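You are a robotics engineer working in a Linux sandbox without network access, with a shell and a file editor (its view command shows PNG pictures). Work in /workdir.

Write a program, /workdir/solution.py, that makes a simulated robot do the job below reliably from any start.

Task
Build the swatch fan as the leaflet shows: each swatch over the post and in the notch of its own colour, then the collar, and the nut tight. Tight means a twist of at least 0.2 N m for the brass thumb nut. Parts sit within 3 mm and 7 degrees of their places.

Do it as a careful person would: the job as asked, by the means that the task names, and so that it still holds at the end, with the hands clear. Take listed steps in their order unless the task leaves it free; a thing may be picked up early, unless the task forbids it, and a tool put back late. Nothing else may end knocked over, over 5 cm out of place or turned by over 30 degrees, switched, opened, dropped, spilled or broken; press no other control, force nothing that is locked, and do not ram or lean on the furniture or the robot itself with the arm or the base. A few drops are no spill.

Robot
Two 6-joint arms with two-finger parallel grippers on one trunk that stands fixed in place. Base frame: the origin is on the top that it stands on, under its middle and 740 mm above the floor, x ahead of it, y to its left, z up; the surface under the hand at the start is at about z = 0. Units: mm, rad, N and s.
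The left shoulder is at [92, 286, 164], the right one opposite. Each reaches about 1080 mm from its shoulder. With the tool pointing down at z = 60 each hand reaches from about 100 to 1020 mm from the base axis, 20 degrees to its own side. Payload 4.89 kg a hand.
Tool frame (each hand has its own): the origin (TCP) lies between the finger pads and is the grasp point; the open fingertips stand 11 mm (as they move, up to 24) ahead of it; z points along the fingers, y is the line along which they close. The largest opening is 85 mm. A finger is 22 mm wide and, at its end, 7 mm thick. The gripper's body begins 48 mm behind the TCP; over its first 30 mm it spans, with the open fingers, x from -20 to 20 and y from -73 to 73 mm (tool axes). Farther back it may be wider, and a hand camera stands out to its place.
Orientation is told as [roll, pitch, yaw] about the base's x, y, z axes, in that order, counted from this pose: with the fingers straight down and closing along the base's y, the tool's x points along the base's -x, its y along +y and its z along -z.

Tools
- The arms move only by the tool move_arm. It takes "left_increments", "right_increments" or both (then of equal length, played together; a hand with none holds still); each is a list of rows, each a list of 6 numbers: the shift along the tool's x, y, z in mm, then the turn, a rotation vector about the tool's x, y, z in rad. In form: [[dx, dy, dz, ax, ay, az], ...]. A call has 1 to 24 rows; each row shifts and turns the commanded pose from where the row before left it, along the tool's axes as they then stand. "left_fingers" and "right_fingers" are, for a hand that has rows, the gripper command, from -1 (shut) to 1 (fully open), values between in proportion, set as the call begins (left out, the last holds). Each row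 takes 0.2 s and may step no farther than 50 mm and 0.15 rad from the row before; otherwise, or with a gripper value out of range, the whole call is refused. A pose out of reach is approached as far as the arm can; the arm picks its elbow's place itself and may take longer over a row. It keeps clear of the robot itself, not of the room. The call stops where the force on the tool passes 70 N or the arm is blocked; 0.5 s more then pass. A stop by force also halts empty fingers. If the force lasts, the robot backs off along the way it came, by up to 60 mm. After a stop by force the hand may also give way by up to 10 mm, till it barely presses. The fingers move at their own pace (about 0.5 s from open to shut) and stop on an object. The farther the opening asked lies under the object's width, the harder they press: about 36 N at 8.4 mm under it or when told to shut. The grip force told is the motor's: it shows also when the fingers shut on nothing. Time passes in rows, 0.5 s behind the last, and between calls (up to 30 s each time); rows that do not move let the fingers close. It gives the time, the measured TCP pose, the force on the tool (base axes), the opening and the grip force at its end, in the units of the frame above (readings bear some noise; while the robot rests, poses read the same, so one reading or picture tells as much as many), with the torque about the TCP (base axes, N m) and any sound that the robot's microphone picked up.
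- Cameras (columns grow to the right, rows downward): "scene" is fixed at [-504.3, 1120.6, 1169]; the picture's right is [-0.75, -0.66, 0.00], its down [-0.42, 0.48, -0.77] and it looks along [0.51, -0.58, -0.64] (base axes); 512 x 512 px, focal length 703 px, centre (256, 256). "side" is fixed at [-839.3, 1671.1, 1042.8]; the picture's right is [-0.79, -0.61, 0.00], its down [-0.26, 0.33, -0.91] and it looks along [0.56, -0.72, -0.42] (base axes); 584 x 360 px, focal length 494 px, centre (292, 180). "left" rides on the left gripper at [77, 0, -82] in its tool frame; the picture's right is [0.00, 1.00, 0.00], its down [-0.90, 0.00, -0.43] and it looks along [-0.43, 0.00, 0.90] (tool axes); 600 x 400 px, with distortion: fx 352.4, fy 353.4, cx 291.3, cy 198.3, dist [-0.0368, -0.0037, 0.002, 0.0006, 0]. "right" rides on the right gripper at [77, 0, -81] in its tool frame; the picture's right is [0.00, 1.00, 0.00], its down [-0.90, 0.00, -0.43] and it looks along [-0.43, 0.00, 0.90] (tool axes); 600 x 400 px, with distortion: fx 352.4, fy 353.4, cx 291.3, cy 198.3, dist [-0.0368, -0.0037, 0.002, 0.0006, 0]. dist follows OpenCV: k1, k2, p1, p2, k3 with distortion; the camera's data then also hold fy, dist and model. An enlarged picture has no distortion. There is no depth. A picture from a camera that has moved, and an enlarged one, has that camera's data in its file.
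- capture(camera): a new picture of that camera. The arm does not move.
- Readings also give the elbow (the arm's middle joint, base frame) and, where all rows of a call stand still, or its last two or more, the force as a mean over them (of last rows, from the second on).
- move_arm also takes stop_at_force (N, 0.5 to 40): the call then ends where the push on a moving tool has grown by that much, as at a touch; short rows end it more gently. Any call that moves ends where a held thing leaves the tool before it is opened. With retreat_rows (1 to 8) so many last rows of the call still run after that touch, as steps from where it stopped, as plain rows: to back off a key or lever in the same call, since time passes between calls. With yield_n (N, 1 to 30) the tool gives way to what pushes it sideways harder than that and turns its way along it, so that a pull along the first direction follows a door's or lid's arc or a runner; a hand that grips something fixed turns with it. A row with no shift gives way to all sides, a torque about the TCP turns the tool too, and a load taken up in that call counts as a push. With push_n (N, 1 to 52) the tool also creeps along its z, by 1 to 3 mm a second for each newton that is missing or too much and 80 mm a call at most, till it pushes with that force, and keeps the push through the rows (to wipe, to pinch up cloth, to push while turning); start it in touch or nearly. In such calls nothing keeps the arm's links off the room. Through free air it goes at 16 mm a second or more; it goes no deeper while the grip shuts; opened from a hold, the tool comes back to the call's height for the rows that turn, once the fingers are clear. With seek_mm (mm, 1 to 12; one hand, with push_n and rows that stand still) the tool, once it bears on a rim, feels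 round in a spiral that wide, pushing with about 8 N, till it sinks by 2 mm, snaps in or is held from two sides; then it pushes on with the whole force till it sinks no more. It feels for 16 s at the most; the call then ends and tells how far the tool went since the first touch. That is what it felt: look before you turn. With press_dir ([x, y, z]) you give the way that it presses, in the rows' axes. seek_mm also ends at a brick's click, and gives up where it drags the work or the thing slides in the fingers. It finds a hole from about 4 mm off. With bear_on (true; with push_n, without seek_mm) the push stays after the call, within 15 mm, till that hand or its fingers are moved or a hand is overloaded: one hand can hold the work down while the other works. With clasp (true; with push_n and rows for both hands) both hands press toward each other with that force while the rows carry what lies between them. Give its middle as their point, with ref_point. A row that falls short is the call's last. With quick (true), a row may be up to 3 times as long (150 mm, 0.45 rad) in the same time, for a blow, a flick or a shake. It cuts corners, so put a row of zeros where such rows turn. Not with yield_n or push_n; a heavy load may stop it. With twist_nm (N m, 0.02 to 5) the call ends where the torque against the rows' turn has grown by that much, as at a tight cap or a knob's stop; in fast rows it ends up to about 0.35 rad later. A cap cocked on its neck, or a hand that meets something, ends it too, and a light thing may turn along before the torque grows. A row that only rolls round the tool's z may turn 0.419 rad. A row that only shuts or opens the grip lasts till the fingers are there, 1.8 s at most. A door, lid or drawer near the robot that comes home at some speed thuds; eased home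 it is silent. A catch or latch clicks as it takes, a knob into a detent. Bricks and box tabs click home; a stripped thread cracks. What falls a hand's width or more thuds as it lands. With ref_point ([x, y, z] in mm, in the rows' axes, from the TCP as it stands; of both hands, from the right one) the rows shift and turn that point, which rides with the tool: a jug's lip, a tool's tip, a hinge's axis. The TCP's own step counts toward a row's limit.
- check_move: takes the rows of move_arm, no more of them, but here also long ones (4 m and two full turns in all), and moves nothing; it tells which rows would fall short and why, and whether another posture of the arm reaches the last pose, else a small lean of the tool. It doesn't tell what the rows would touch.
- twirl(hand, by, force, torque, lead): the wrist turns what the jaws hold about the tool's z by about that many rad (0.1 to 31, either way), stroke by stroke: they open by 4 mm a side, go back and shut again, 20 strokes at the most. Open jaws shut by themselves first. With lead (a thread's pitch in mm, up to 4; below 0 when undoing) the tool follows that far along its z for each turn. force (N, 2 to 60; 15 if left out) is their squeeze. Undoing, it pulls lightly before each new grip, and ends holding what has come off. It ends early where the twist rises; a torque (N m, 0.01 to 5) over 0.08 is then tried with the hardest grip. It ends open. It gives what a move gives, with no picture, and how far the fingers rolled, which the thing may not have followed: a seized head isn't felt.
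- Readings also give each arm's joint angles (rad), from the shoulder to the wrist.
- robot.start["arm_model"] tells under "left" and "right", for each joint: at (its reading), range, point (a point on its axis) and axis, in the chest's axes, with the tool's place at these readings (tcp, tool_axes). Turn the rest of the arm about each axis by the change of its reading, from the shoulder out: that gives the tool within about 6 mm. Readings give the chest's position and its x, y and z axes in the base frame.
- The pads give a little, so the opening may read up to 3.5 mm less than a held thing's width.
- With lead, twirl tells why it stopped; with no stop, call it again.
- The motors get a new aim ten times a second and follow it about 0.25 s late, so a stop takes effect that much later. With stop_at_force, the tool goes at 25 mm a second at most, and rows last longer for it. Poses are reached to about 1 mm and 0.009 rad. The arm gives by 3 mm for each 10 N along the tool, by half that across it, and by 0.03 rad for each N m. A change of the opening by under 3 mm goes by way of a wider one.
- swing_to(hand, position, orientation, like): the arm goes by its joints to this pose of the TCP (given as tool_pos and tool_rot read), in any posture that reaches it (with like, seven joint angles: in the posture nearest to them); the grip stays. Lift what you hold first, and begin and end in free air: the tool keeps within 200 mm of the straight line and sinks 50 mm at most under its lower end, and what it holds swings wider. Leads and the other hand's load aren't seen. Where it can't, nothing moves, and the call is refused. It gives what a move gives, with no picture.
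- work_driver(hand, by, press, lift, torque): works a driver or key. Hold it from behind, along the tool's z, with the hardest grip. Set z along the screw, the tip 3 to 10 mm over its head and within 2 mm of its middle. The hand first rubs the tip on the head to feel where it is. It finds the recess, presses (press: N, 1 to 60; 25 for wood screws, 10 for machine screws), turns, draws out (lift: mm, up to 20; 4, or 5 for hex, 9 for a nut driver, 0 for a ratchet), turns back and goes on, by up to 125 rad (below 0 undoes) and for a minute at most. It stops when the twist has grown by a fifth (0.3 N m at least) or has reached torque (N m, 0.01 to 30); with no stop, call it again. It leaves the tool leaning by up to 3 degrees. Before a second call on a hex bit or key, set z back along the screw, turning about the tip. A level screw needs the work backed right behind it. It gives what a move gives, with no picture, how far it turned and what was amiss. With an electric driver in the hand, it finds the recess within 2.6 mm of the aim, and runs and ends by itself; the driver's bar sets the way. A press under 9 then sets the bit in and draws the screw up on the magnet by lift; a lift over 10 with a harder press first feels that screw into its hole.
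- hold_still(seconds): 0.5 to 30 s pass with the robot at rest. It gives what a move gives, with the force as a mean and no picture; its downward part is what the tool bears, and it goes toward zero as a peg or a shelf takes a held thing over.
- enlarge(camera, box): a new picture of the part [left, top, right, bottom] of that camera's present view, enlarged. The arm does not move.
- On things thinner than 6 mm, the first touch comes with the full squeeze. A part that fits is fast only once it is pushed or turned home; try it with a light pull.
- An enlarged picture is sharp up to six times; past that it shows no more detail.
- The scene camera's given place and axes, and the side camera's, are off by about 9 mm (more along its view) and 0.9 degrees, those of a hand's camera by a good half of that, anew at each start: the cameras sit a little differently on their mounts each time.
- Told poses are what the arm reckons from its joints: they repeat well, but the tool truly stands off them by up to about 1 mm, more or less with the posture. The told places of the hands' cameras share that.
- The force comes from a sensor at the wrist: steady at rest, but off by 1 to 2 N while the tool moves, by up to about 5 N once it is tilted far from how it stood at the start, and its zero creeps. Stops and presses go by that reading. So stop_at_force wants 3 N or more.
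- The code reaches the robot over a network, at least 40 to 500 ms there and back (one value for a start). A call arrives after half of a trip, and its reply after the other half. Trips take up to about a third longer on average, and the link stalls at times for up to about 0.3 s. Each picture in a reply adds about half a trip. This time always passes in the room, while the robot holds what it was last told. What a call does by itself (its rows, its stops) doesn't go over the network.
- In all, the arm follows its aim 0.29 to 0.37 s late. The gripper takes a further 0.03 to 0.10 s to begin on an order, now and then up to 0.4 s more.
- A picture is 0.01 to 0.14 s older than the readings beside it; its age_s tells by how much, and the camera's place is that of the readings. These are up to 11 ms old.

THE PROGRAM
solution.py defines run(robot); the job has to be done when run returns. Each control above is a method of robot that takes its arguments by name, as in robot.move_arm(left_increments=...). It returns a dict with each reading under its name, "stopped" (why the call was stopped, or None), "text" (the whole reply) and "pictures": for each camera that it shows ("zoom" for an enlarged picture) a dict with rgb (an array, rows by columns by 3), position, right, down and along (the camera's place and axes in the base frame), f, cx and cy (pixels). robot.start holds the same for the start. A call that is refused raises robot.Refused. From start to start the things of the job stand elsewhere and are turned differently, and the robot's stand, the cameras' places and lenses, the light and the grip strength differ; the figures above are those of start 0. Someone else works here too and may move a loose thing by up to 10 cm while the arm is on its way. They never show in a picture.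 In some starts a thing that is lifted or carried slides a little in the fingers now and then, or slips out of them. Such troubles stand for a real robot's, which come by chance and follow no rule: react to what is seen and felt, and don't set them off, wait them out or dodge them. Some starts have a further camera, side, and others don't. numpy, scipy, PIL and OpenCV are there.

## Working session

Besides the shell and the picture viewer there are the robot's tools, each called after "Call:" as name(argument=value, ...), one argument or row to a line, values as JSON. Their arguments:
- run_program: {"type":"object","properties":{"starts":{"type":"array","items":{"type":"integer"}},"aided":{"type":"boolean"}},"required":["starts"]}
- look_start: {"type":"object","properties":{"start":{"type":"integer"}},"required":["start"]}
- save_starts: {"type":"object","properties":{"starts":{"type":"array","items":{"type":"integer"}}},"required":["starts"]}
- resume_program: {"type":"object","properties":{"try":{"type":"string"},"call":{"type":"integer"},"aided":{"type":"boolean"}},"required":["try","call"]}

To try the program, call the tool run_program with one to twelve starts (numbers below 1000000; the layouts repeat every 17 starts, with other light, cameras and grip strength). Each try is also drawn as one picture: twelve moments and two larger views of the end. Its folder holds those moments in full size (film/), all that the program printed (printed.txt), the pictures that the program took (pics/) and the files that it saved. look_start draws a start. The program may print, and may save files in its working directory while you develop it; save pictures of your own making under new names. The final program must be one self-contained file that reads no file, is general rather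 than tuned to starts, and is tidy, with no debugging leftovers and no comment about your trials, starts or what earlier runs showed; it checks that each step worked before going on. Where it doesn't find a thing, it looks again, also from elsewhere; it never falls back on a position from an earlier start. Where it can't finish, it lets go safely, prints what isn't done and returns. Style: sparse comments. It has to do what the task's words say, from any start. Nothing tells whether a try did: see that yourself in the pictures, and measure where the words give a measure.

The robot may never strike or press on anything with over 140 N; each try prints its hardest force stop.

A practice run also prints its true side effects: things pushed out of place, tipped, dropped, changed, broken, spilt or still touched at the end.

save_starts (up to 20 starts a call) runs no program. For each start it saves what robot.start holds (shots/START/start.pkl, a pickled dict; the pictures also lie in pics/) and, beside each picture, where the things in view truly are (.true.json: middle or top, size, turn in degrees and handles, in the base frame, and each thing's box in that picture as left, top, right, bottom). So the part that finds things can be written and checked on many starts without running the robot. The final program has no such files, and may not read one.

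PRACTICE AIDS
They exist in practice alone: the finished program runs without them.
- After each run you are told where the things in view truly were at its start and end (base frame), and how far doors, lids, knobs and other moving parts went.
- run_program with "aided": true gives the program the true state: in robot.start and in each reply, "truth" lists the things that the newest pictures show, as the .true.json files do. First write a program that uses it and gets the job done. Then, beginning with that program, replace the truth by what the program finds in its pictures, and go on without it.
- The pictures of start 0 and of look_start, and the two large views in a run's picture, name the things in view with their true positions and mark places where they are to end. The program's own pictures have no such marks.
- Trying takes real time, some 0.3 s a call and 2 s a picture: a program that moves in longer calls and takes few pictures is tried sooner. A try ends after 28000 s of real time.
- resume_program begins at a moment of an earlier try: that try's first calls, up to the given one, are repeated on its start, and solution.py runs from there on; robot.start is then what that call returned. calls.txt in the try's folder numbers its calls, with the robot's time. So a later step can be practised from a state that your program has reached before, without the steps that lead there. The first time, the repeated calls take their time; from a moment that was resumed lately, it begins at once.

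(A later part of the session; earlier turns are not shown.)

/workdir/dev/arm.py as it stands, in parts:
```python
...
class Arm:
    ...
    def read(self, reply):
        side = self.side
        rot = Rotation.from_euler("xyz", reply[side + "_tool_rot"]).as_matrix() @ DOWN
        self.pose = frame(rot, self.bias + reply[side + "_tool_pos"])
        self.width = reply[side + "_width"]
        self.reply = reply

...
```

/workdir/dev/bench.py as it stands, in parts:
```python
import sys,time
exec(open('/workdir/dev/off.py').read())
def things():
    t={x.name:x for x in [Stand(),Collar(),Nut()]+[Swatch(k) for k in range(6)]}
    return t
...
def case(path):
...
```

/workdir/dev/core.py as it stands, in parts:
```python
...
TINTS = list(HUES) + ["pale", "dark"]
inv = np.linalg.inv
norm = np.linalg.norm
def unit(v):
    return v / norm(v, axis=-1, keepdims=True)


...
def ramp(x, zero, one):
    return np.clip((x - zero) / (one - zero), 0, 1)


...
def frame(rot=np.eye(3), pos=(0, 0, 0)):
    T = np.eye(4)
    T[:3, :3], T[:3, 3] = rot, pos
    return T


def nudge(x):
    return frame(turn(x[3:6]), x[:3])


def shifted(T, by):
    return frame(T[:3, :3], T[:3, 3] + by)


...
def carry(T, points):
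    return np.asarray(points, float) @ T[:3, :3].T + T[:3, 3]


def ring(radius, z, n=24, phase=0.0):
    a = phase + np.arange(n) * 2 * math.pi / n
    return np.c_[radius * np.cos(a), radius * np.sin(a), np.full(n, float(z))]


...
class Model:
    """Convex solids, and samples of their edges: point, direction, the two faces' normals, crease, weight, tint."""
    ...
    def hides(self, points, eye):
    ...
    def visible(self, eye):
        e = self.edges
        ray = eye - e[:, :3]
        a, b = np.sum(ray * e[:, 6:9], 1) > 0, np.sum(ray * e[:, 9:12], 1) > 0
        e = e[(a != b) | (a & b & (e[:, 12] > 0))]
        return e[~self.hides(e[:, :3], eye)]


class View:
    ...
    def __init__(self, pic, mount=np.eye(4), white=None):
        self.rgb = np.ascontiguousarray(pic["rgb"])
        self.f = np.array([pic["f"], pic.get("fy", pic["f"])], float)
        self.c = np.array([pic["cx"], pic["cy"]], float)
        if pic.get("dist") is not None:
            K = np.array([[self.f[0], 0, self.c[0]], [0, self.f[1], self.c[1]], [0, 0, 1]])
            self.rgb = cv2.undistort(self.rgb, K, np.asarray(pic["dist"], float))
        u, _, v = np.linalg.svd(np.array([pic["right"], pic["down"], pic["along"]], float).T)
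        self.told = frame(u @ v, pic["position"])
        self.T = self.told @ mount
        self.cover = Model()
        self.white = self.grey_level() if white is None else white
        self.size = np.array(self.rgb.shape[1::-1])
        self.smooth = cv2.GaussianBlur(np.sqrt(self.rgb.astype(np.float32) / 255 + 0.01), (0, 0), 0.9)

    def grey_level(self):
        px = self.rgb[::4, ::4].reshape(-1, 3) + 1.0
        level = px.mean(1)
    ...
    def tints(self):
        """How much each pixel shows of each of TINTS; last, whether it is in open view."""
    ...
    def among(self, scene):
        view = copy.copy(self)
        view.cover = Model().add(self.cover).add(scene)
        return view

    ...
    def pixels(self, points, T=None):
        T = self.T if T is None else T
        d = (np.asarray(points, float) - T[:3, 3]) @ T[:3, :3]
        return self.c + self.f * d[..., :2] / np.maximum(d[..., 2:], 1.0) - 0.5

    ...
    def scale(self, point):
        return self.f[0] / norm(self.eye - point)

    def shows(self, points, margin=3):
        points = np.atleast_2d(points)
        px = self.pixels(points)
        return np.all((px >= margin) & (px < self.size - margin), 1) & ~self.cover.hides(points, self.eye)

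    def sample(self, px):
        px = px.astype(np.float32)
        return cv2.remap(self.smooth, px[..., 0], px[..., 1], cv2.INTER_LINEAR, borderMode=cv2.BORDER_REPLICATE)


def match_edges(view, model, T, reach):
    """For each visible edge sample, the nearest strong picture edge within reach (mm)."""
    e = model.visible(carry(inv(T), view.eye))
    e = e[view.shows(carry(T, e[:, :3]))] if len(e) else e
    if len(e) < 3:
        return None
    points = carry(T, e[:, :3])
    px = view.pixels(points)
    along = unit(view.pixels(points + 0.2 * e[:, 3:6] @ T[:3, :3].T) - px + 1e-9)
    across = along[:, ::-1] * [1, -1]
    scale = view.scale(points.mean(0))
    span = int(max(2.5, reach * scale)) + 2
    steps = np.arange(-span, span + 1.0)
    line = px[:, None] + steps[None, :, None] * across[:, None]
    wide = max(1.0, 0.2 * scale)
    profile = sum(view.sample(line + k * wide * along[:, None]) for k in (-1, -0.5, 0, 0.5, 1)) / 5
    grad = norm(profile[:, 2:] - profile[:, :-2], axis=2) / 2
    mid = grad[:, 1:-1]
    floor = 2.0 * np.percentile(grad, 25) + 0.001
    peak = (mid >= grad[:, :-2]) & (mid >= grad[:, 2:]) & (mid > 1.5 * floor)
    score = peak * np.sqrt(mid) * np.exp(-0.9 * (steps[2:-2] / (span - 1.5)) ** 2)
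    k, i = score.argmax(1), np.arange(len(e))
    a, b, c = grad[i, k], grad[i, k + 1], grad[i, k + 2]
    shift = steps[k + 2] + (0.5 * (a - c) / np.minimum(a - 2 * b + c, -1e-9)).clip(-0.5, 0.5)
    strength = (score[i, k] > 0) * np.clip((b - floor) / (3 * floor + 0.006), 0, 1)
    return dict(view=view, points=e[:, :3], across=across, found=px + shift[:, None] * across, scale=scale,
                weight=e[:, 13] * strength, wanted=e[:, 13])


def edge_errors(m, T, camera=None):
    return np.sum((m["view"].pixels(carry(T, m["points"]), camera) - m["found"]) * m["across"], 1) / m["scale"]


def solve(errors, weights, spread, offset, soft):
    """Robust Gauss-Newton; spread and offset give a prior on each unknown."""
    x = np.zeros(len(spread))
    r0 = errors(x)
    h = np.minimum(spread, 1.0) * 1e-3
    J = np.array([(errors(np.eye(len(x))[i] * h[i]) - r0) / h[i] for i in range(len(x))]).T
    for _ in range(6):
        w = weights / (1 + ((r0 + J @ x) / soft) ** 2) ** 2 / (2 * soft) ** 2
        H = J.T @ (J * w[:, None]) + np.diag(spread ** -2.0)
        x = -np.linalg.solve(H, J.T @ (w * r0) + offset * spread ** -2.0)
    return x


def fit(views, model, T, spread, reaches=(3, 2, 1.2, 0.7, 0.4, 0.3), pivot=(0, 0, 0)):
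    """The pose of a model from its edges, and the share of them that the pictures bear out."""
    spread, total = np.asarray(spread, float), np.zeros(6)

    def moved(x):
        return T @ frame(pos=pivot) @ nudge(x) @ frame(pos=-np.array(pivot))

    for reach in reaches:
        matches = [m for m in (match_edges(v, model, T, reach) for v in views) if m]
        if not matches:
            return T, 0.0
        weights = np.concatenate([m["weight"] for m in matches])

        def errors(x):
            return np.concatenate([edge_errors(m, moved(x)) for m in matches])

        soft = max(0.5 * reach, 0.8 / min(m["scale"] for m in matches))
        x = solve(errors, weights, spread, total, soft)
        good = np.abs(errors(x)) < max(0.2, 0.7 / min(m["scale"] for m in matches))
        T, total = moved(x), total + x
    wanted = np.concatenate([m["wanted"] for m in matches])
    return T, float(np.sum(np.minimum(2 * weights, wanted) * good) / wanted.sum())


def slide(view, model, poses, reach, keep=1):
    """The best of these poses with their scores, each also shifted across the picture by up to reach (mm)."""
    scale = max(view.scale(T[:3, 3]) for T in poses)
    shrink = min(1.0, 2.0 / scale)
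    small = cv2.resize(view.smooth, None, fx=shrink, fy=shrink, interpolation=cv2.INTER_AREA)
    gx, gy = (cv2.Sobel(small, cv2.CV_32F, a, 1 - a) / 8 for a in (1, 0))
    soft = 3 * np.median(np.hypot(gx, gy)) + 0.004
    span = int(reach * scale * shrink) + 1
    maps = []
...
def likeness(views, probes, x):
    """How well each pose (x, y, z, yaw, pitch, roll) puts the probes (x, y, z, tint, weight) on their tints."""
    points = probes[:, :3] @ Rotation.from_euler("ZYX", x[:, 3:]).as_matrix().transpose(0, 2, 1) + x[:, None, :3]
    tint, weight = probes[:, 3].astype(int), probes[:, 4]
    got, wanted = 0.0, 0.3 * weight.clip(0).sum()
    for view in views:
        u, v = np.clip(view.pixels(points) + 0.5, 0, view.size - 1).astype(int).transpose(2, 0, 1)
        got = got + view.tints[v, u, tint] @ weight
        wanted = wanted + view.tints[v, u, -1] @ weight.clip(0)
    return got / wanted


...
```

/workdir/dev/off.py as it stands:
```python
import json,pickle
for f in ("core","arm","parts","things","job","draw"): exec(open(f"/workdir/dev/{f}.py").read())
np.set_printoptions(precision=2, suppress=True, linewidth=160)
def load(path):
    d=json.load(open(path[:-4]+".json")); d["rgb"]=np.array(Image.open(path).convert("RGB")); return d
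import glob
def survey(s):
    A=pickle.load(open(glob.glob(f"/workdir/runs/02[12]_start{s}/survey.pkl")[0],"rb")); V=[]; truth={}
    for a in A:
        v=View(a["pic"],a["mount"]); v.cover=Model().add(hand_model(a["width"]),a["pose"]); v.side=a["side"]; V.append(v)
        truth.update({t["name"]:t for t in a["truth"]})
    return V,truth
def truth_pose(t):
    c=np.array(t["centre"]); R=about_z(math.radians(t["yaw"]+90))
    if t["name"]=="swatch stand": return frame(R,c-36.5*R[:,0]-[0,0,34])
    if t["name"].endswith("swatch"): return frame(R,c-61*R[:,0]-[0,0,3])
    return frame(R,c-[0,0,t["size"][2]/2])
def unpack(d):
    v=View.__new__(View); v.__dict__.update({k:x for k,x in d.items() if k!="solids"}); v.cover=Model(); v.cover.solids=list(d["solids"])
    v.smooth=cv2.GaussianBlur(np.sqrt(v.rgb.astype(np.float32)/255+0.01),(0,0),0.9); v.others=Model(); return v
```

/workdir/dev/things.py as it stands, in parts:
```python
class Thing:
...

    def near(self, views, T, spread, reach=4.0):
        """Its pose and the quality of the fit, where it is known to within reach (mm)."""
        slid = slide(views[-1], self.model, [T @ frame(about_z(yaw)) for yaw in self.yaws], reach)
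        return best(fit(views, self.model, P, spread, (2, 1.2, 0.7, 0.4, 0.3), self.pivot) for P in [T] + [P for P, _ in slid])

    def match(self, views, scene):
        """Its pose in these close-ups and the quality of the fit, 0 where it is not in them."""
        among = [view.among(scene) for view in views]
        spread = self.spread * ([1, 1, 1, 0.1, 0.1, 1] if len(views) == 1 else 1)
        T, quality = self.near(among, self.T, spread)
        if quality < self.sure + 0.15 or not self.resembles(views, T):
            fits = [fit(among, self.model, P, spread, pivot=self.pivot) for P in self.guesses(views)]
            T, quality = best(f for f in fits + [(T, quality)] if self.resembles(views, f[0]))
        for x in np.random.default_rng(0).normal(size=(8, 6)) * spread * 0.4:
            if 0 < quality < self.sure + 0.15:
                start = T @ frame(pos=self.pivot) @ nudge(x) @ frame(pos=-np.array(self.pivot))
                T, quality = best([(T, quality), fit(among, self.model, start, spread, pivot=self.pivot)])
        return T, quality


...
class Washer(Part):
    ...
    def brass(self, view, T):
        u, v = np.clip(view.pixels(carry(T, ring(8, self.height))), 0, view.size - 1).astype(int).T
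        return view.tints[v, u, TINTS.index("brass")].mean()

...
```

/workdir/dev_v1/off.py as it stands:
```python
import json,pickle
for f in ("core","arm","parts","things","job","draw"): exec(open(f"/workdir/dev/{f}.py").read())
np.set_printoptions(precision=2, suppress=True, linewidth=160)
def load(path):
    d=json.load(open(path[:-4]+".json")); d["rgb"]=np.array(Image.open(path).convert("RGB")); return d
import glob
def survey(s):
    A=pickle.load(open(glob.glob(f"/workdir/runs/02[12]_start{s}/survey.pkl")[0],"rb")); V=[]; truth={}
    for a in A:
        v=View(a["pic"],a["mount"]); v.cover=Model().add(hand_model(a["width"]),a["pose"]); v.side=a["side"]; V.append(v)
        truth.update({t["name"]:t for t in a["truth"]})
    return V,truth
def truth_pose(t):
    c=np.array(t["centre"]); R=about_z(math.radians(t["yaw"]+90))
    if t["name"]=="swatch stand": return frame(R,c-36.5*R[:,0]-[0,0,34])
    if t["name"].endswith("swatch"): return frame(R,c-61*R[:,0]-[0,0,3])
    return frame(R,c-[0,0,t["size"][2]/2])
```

View /tmp/b0.jpg

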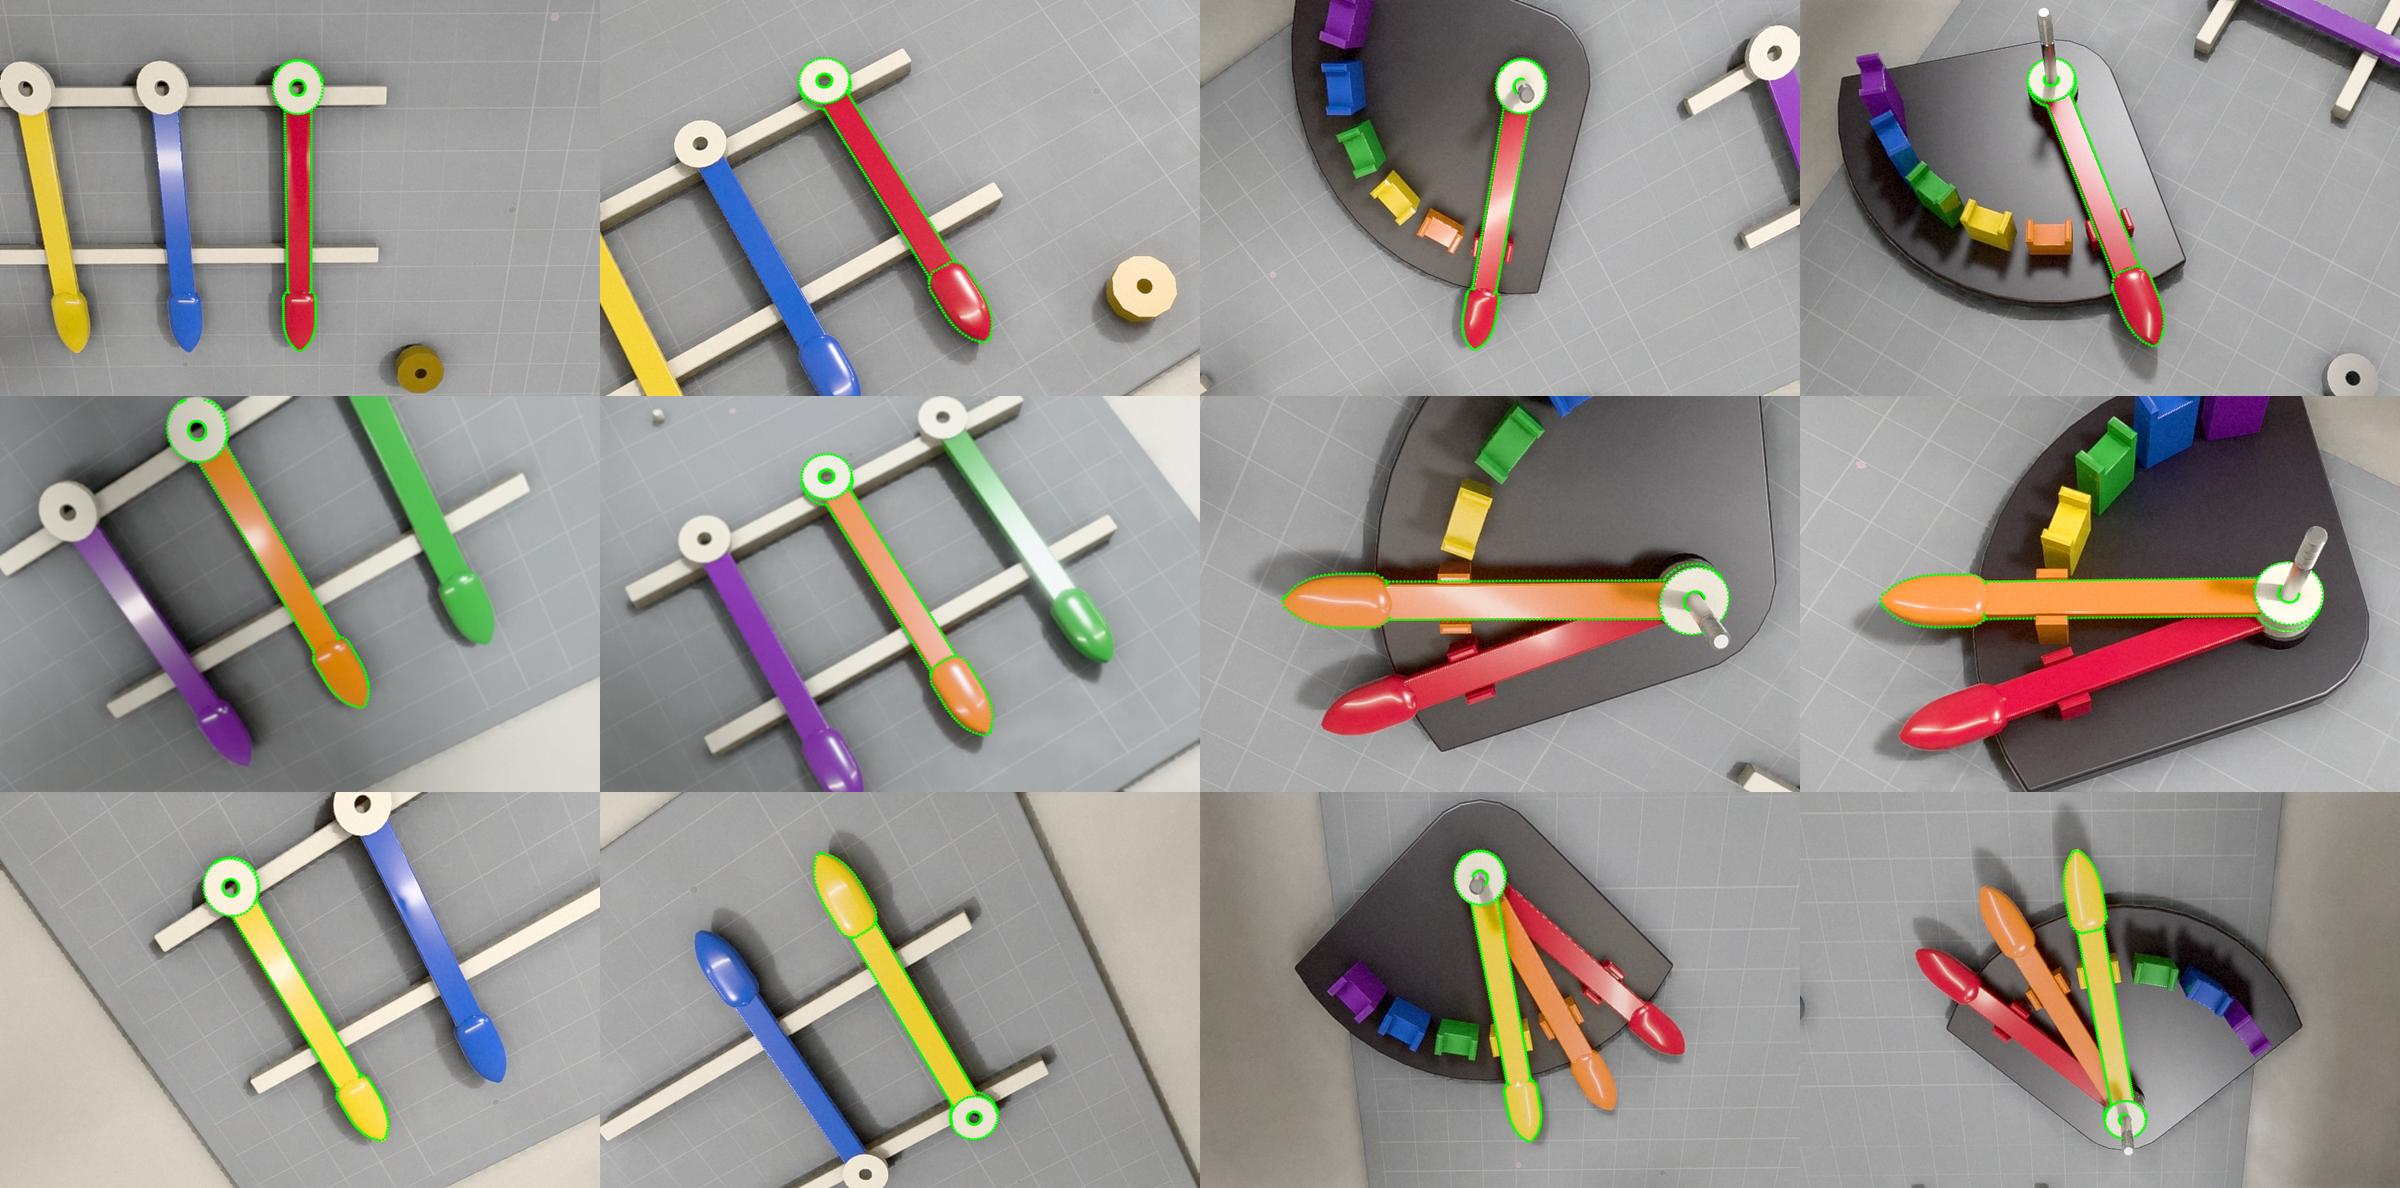

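View /tmp/b2.jpg

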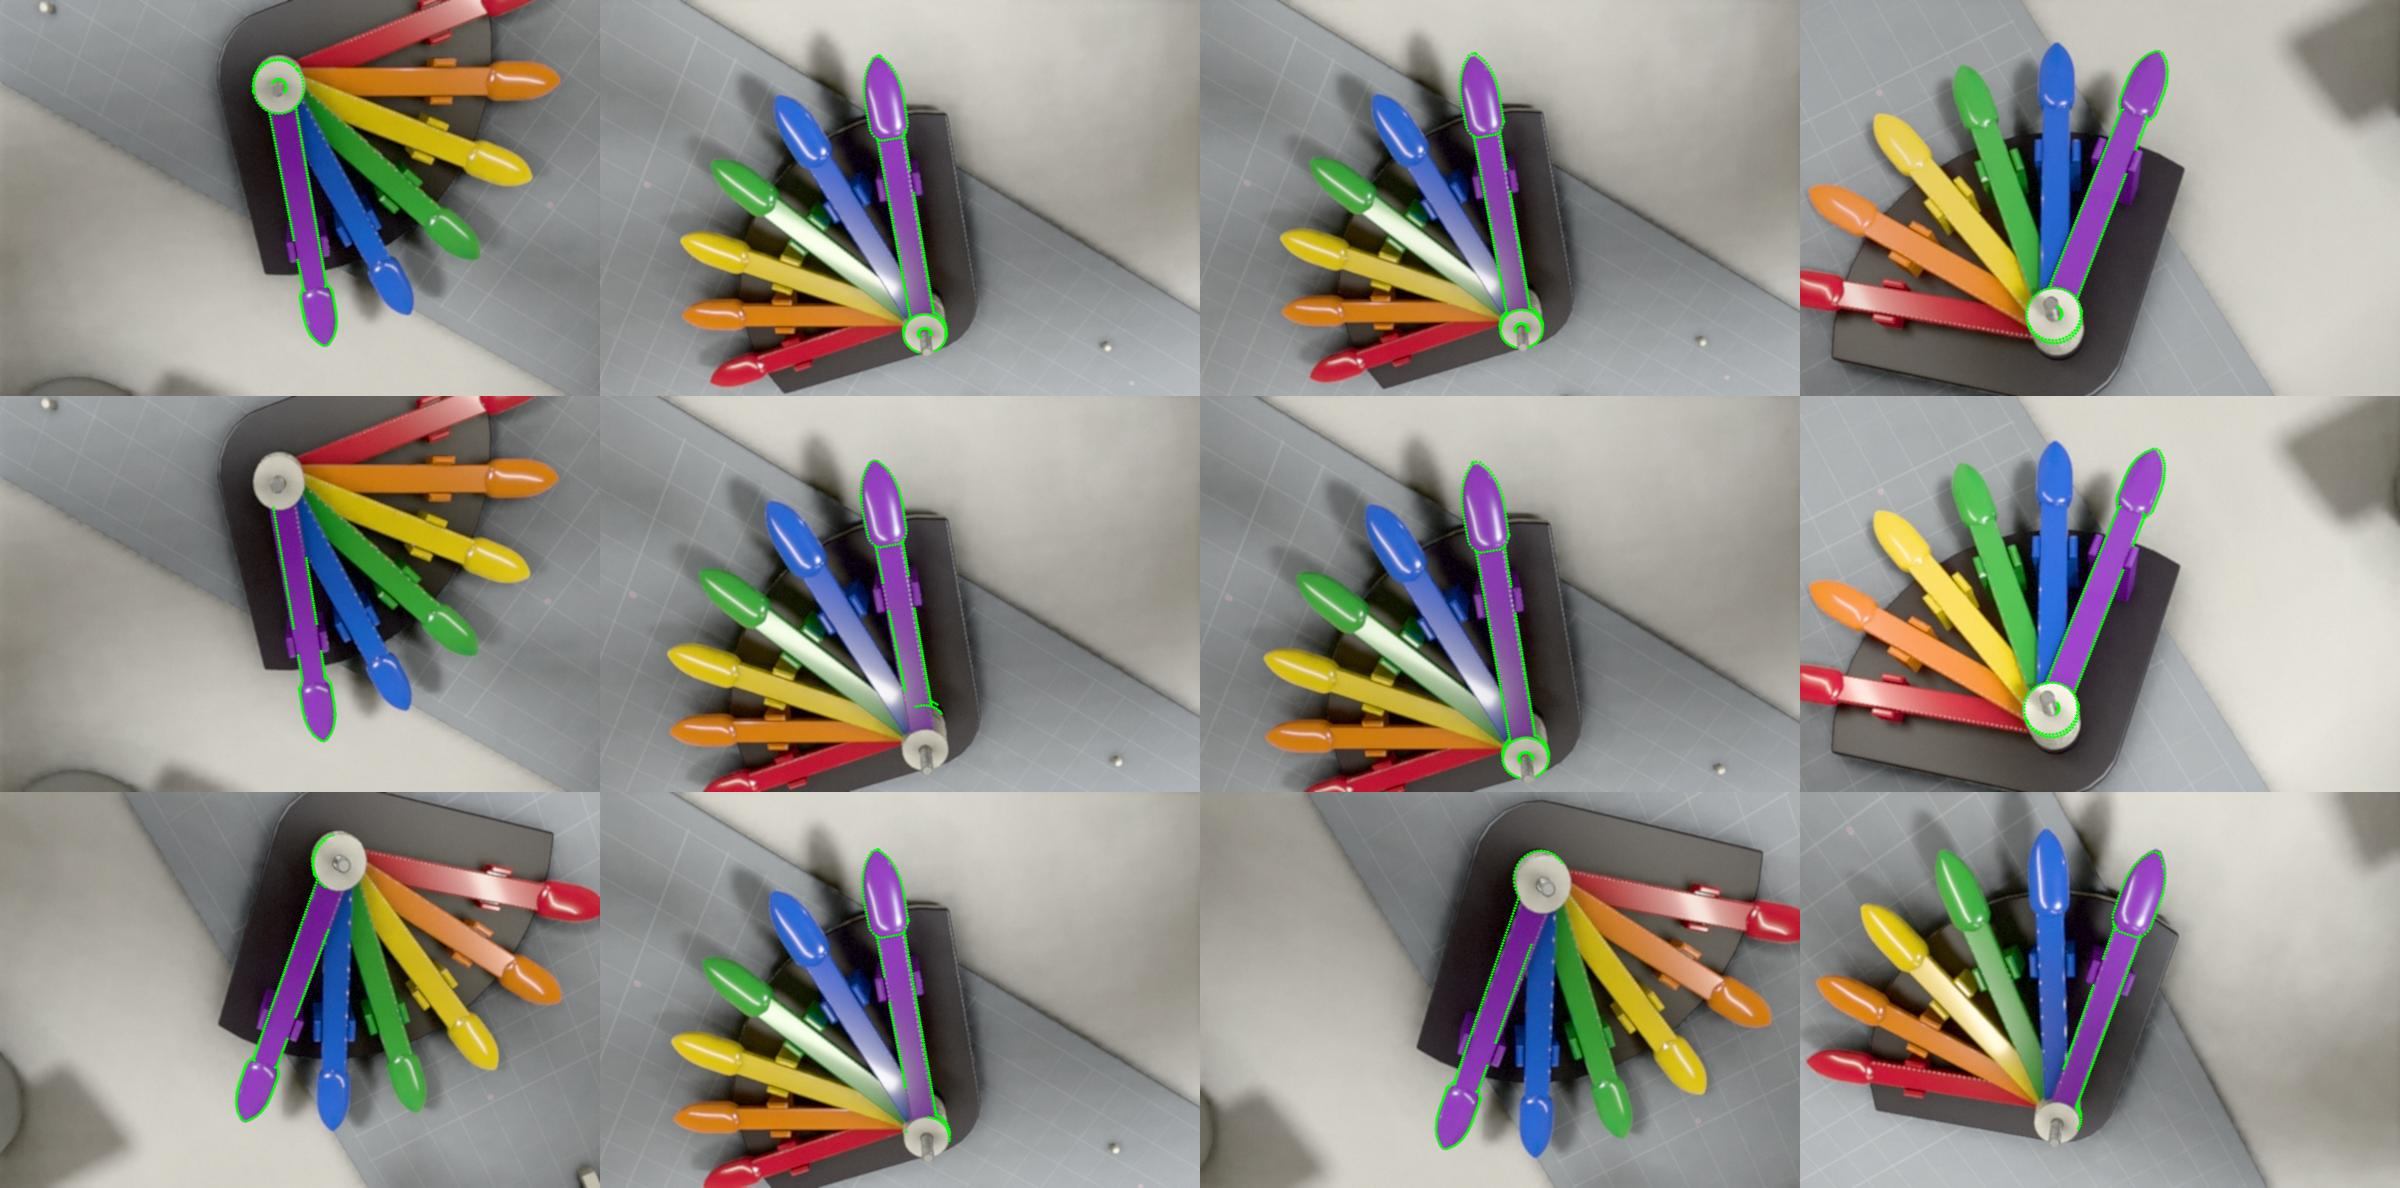

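```bash
cd /workdir && grep -h camera runs/029_*/log.txt; grep -h camera runs/032_*/printed.txt; cat > /tmp/t1.py <<'EOF'
import sys; sys.argv=['x']; __name__='x'
exec(open('/workdir/dev/bench.py').read())
for n in (4,11,23,30,42,51,56):
    thing,V,scene,truth,Told,q=case(f'runs/029_start11/m_{n:03d}.pkl')
    Tt=truth_pose(truth[thing.name])
    for v in V:
        T,q=thing.near([v.among(scene)],Tt,[4,4,4,.002,.002,.05])
        d=(T[:3,3]+61*T[:3,0])-(Tt[:3,3]+61*Tt[:3,0])
        print(n,thing.name,round(q,2),d,'cam',d@v.T[:3,:3],round(v.scale(T[:3,3]),2))
EOF
python3 /tmp/t1.py
```

```text
[7 9s] camera right 0.91 [ 2.5   2.9  -9.07] [ 0.05  0.27 -0.42]
[25 42s] camera left 1.0 [-0.27 -2.68 -0.06] [-0.15  0.21 -0.14]
[9 10s] camera right 0.96 [ 0.2   5.43 -5.97] [0.24 0.07 0.11]
[20 21s] camera left 0.82 [ 0.35  1.19 -2.95] [ 0.1   0.53 -0.07]
[28 42s] camera left 0.86 [ 0.62  1.09 -2.92] [ 0.02  0.43 -0.01]
[34 50s] camera left 0.9 [ 0.55  1.05 -2.82] [-0.01  0.46 -0.03]
[7 7s] camera right 0.93 [ 0.11 -6.4   2.05] [ 0.43  0.43 -0.03]
[27 35s] camera left 0.92 [ 0.1  -3.32  4.36] [0.54 0.05 0.61]
[7 7s] camera right 0.96 [-2.06 -5.09 10.16] [0.46 0.23 0.14]
[11 14s] camera right 0.94 [ 0.21  5.45 -5.98] [0.25 0.06 0.09]
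[22 26s] camera left 0.84 [ 0.44  1.15 -2.92] [ 0.07  0.51 -0.05]
[28 30s] camera left 0.84 [ 0.44  1.15 -2.92] [ 0.07  0.51 -0.05]
[34 50s] camera left 0.87 [ 0.68  1.08 -2.9 ] [ 0.02  0.4  -0.  ]
[11 15s] camera right 0.99 [0.83 1.33 8.32] [-0.32 -0.44  0.14]
[22 26s] camera left 1.0 [-0.23 -4.21 -1.45] [ 0.17 -0.2   0.38]
[11 16s] camera right 0.97 [ -0.12  -2.82 -12.23] [-0.06 -0.25  0.14]
[22 29s] camera left 0.96 [-2.43 -2.68 -4.41] [ 0.24 -0.12  0.17]
[11 15s] camera right 0.95 [ 0.31 -2.18 -6.59] [-0.07  0.19 -0.57]
[22 26s] camera left 0.96 [ 1.39 -1.42 -4.68] [0.1  0.36 0.45]
4 red swatch 0.74 [-0.07  0.26  1.85] cam [ 0.27  0.72 -1.7 ] 2.09
4 red swatch 0.63 [-0.15  0.    0.79] cam [-0.07 -0.33 -0.73] 2.14
11 orange swatch 0.31 [-0.34  0.21 -0.43] cam [ 0.01 -0.55  0.22] 2.46
11 orange swatch 0.41 [-0.11  0.28 -0.56] cam [ 0.18 -0.09  0.6 ] 2.12
23 yellow swatch 0.68 [-0.52  0.46 -0.01] cam [ 0.13 -0.62 -0.28] 2.29
23 yellow swatch 0.69 [-0.47  0.07  0.22] cam [ 0.18  0.49 -0.01] 2.09
30 green swatch 0.46 [-0.91 -0.04  2.35] cam [-0.02  0.18 -2.51] 2.12
30 green swatch 0.43 [ 0.97 -0.08  0.94] cam [ 0.09 -0.46 -1.26] 1.85
42 blue swatch 0.57 [-0.62  0.42  0.65] cam [ 0.05 -0.4  -0.91] 2.33
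42 blue swatch 0.66 [-1.16  0.19  0.38] cam [-0.42 -1.16 -0.1 ] 2.15
51 purple swatch 0.41 [-0.02  0.78  2.08] cam [ 0.68  0.53 -2.05] 2.33
51 purple swatch 0.5 [0.84 0.44 0.29] cam [ 0.8   0.42 -0.4 ] 2.14
56 purple swatch 0.37 [-0.68  0.3   2.14] cam [ 0.32 -0.48 -2.19] 1.5
56 purple swatch 0.49 [-0.26  1.29  0.78] cam [ 0.27  1.06 -1.08] 2.88
```

```bash
cd /workdir && python3 - <<'EOF'
s=open('dev/core.py').read()
old=s[s.index("def match_edges("):s.index("def solve(")]
new='''def match_edges(view, model, T, reach):
    """For each visible edge sample, the nearest strong picture edge within reach (mm)."""
    e = model.visible(carry(inv(T), view.eye))
    e = e[view.frames(carry(T, e[:, :3]))]
    hidden = view.cover.hides(carry(T, e[:, :3]), view.eye)
    wanted, e = e[:, 13] @ (1 - 0.5 * hidden), e[~hidden]
    if len(e) < 3:
        return None
    points = carry(T, e[:, :3])
    px = view.pixels(points)
    along, out = (unit(view.pixels(points + 0.2 * d @ T[:3, :3].T) - px + 1e-9) for d in (e[:, 3:6], e[:, 6:9] + e[:, 9:12]))
    across = along[:, ::-1] * [1, -1]
    across *= np.where(np.sum(across * out, 1, keepdims=True) < 0, -1, 1)
    scale = view.scale(points.mean(0))
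    span = int(max(2.5, reach * scale)) + 2
    steps = np.arange(-span, span + 1.0)
    line = px[:, None] + steps[None, :, None] * across[:, None]
    wide = max(1.0, 0.2 * scale)
    profile = sum(view.sample(line + k * wide * along[:, None]) for k in (-1, -0.5, 0, 0.5, 1)) / 5
    grad = norm(profile[:, 2:] - profile[:, :-2], axis=2) / 2
    mid = grad[:, 1:-1]
    peak = (mid >= grad[:, :-2]) & (mid >= grad[:, 2:]) & (mid > 2 * view.grain)
    trust = np.ones(mid.shape)
    if (tinted := e[:, 14] >= 0).any():
        beyond = line[tinted, 2:-2] + max(3.0, 0.5 * scale) * across[tinted, None]
        trust[tinted] = 1 - 0.8 * view.tint(beyond, e[tinted, 14:].astype(int))
    score = peak * trust * np.sqrt(mid) * np.exp(-0.9 * (steps[2:-2] / (span - 1.5)) ** 2)
    k, i = score.argmax(1), np.arange(len(e))
    a, b, c = grad[i, k], grad[i, k + 1], grad[i, k + 2]
    shift = steps[k + 2] + (0.5 * (a - c) / np.minimum(a - 2 * b + c, -1e-9)).clip(-0.5, 0.5)
    strength = (score[i, k] > 0) * trust[i, k] * ramp(b, 1.5 * view.grain, 6 * view.grain + 0.008)
    return dict(view=view, points=e[:, :3], across=across, found=px + shift[:, None] * across, scale=scale,
                weight=e[:, 13] * strength, share=e[:, 13] * np.minimum(2 * strength, 1), wanted=wanted)


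'''
s=s.replace(old,new)
old=s[s.index("def fit("):s.index("def slide(")]
new='''def fit(views, model, T, spread, reaches=(3, 2, 1.2, 0.7, 0.4, 0.3), pivot=(0, 0, 0), slack=1e-3):
    """The pose of a model from its edges, and the share of them that the pictures bear out; a view may be off by slack."""
    spread = np.r_[spread, np.full(2 * len(views), slack)]
    total = np.zeros(len(spread))

    def moved(x):
        return T @ frame(pos=pivot) @ nudge(x) @ frame(pos=-np.array(pivot))

    def shift(x, i):
        return views[i].T[:3, :2] @ (total + x)[6 + 2 * i:8 + 2 * i]

    def errors(x):
        return np.concatenate([np.sum((views[i].pixels(carry(moved(x), m["points"]) + shift(x, i)) - m["found"]) * m["across"], 1)
                               / m["scale"] for i, m in matches.items()])

    for reach in reaches:
        matches = {i: m for i, view in enumerate(views) if (m := match_edges(view, model, shifted(T, shift(0, i)), reach))}
        if not matches:
            return T, 0.0
        weights, shares, wanted, scales = (np.hstack([m[key] for m in matches.values()]) for key in ("weight", "share", "wanted", "scale"))
        x = solve(errors, weights, spread, total, max(0.5 * reach, 0.8 / scales.min()))
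        good = np.abs(errors(x)) < max(0.2, 0.7 / scales.min())
        T, total = moved(x), total + x
    return T, float(shares @ good / wanted.sum())


'''
s=s.replace(old,new)
s=s.replace('''    def shows(self, points, margin=3):
        points = np.atleast_2d(points)
        px = self.pixels(points)
        return np.all((px >= margin) & (px < self.size - margin), 1) & ~self.cover.hides(points, self.eye)
''','''    def frames(self, points, margin=3):
        px = self.pixels(points)
        return np.all((px >= margin) & (px < self.size - margin), 1)

    def shows(self, points, margin=3):
        return self.frames(points, margin) & ~self.cover.hides(points, self.eye)

    def tint(self, px, layer):
        u, v = np.moveaxis(np.clip(px + 0.5, 0, self.size - 1).astype(int), -1, 0)
        return self.tints[v, u, layer]
''')
s=s.replace('''(0, 0), 0.9)

    def grey_level''','''(0, 0), 0.9)
        self.grain = np.median(norm(self.smooth[2::3, ::3][:-1] - self.smooth[:-2:3, ::3][:-1], axis=2)) / 2 + 2e-4

    def grey_level''')
s=s.replace('''        u, v = np.clip(view.pixels(points) + 0.5, 0, view.size - 1).astype(int).transpose(2, 0, 1)
        got = got + view.tints[v, u, tint] @ weight
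        wanted = wanted + view.tints[v, u, -1] @ weight.clip(0)
''','''        px = view.pixels(points)
        got, wanted = got + view.tint(px, tint) @ weight, wanted + view.tint(px, -1) @ weight.clip(0)
''')
s=s.replace("self.smooth[2::3, ::3][:-1] - self.smooth[:-2:3, ::3][:-1]","(self.smooth[2:] - self.smooth[:-2])[::3, ::3]")
s=s.replace('''        view = copy.copy(self)
        view.cover''','''        view = copy.copy(self)
        view.tints = self.tints
        view.cover''')
open('dev/core.py','w').write(s)
s=open('dev/things.py').read()
s=s.replace('''        u, v = np.clip(view.pixels(carry(T, ring(8, self.height))), 0, view.size - 1).astype(int).T
        return view.tints[v, u, TINTS.index("brass")].mean()''','''        return view.tint(view.pixels(carry(T, ring(8, self.height))), TINTS.index("brass")).mean()''')
s=s.replace("def near(self, views, T, spread, reach=4.0):","def near(self, views, T, spread, reach=4.0, slack=1e-3):")
s=s.replace("(2, 1.2, 0.7, 0.4, 0.3), self.pivot) for","(2, 1.2, 0.7, 0.4, 0.3), self.pivot, slack) for")
s=s.replace("self.near(among, self.T, spread)","self.near(among, self.T, spread, slack=0.3)")
s=s.replace("spread, pivot=self.pivot)","spread, pivot=self.pivot, slack=0.3)")
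open('dev/things.py','w').write(s)
s=open('dev/off.py').read()
s=s.replace("v.others=Model(); return v","v.grain=np.median(norm((v.smooth[2:]-v.smooth[:-2])[::3,::3],axis=2))/2+2e-4; return v")
open('dev/off.py','w').write(s)
EOF
grep -n "edge_errors" dev/core.py dev/things.py dev/job.py dev/arm.py; python3 dev/bench.py 'runs/029_start11/m_*.pkl' swatch
```

```text
029_start11/m_004.pkl red swatch 2 q 0.70->0.87 err [-0.03  0.29  0.75] -> [-0.16  0.31 -0.01] [0.6  0.71] 0.5s
029_start11/m_009.pkl red swatch 2 q 0.61->0.70 err [-0.04  0.42  1.41] -> [-0.22  0.28  0.01] [2.28 0.02] 0.4s
029_start11/m_011.pkl orange swatch 2 q 0.39->0.70 err [-0.5   0.01 -2.92] -> [-0.6   0.02 -1.51] [1.63 0.52] 0.5s
029_start11/m_021.pkl orange swatch 2 q 0.59->0.73 err [-0.09 -0.31 -0.08] -> [-0.08 -0.31 -0.28] [1.07 0.5 ] 0.3s
029_start11/m_023.pkl yellow swatch 2 q 0.62->0.89 err [-0.58  0.27 -1.04] -> [-0.54  0.27 -0.37] [-0.42  0.51] 0.3s
029_start11/m_028.pkl yellow swatch 2 q 0.72->0.86 err [-0.5   0.34 -0.22] -> [-0.46  0.14 -0.39] [0.76 0.84] 0.4s
029_start11/m_030.pkl green swatch 2 q 0.44->0.70 err [-0.48 -0.18 -3.91] -> [-0.68 -0.15 -2.49] [1.11 0.79] 0.4s
029_start11/m_040.pkl green swatch 2 q 0.56->0.67 err [ 0.17 -0.31  0.14] -> [ 0.15 -0.32  0.02] [1.31 0.27] 0.2s
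029_start11/m_042.pkl blue swatch 2 q 0.57->0.78 err [-0.66  0.29  0.51] -> [-0.81  0.24  0.04] [-0.27  0.65] 0.3s
029_start11/m_047.pkl blue swatch 2 q 0.64->0.76 err [0.23 0.59 0.39] -> [ 0.18  0.66 -0.72] [ 1.25 -0.88] 0.5s
029_start11/m_051.pkl purple swatch 2 q 0.41->0.65 err [ 0.11  0.3  -0.18] -> [-0.04 -0.04 -1.68] [1.08 0.61] 0.4s
029_start11/m_056.pkl purple swatch 2 q 0.49->0.80 err [-1.47 -2.49 -7.38] -> [-1.06  0.17 -1.69] [0.11 0.73] 1.7s
029_start11/m_061.pkl purple swatch 2 q 0.47->0.52 err [-0.9   0.62 -5.88] -> [-0.55  0.   -3.11] [-0.36 -2.73] 2.2s
029_start11/m_065.pkl purple swatch 2 q 0.49->0.61 err [-1.39  0.09 -1.36] -> [-1.03 -0.19 -1.56] [ 0.89 -1.76] 0.4s
029_start11/m_070.pkl purple swatch 2 q 0.50->0.54 err [ -3.33  -1.84 -16.61] -> [-0.93  0.03 -3.31] [ 1.53 -1.3 ] 1.6s
029_start11/m_075.pkl purple swatch 2 q 0.43->0.60 err [ -4.41  -4.15 -13.18] -> [-1.49 -0.05 -1.25] [ 1.17 -0.89] 1.4s
029_start11/m_080.pkl purple swatch 2 q 0.47->0.39 err [  1.11   0.68 -11.52] -> [ 0.65  0.44 -2.76] [2.57 0.9 ] 1.9s
029_start11/m_085.pkl purple swatch 2 q 0.45->0.42 err [ 0.77  1.3  -6.01] -> [-0.14  0.52 -3.4 ] [-0.62 -1.6 ] 1.9s
029_start11/m_090.pkl purple swatch 2 q 0.44->0.41 err [ 0.77  1.13 -4.98] -> [-1.61 -3.04  7.18] [-1.88  0.39] 3.0s
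029_start11/m_095.pkl purple swatch 2 q 0.45->0.42 err [-0.3   1.47 -4.62] -> [-1.26  0.44 -3.52] [ 1.31 -0.35] 2.5s
029_start11/m_100.pkl purple swatch 2 q 0.50->0.62 err [-1.46  0.11 -2.04] -> [-1.42  0.04  0.77] [-0.72  0.27] 0.3s
029_start11/m_105.pkl purple swatch 2 q 0.38->0.58 err [-0.07 -0.41 -2.14] -> [ 0.05 -0.06 -2.14] [2.63 2.02] 0.4s
```

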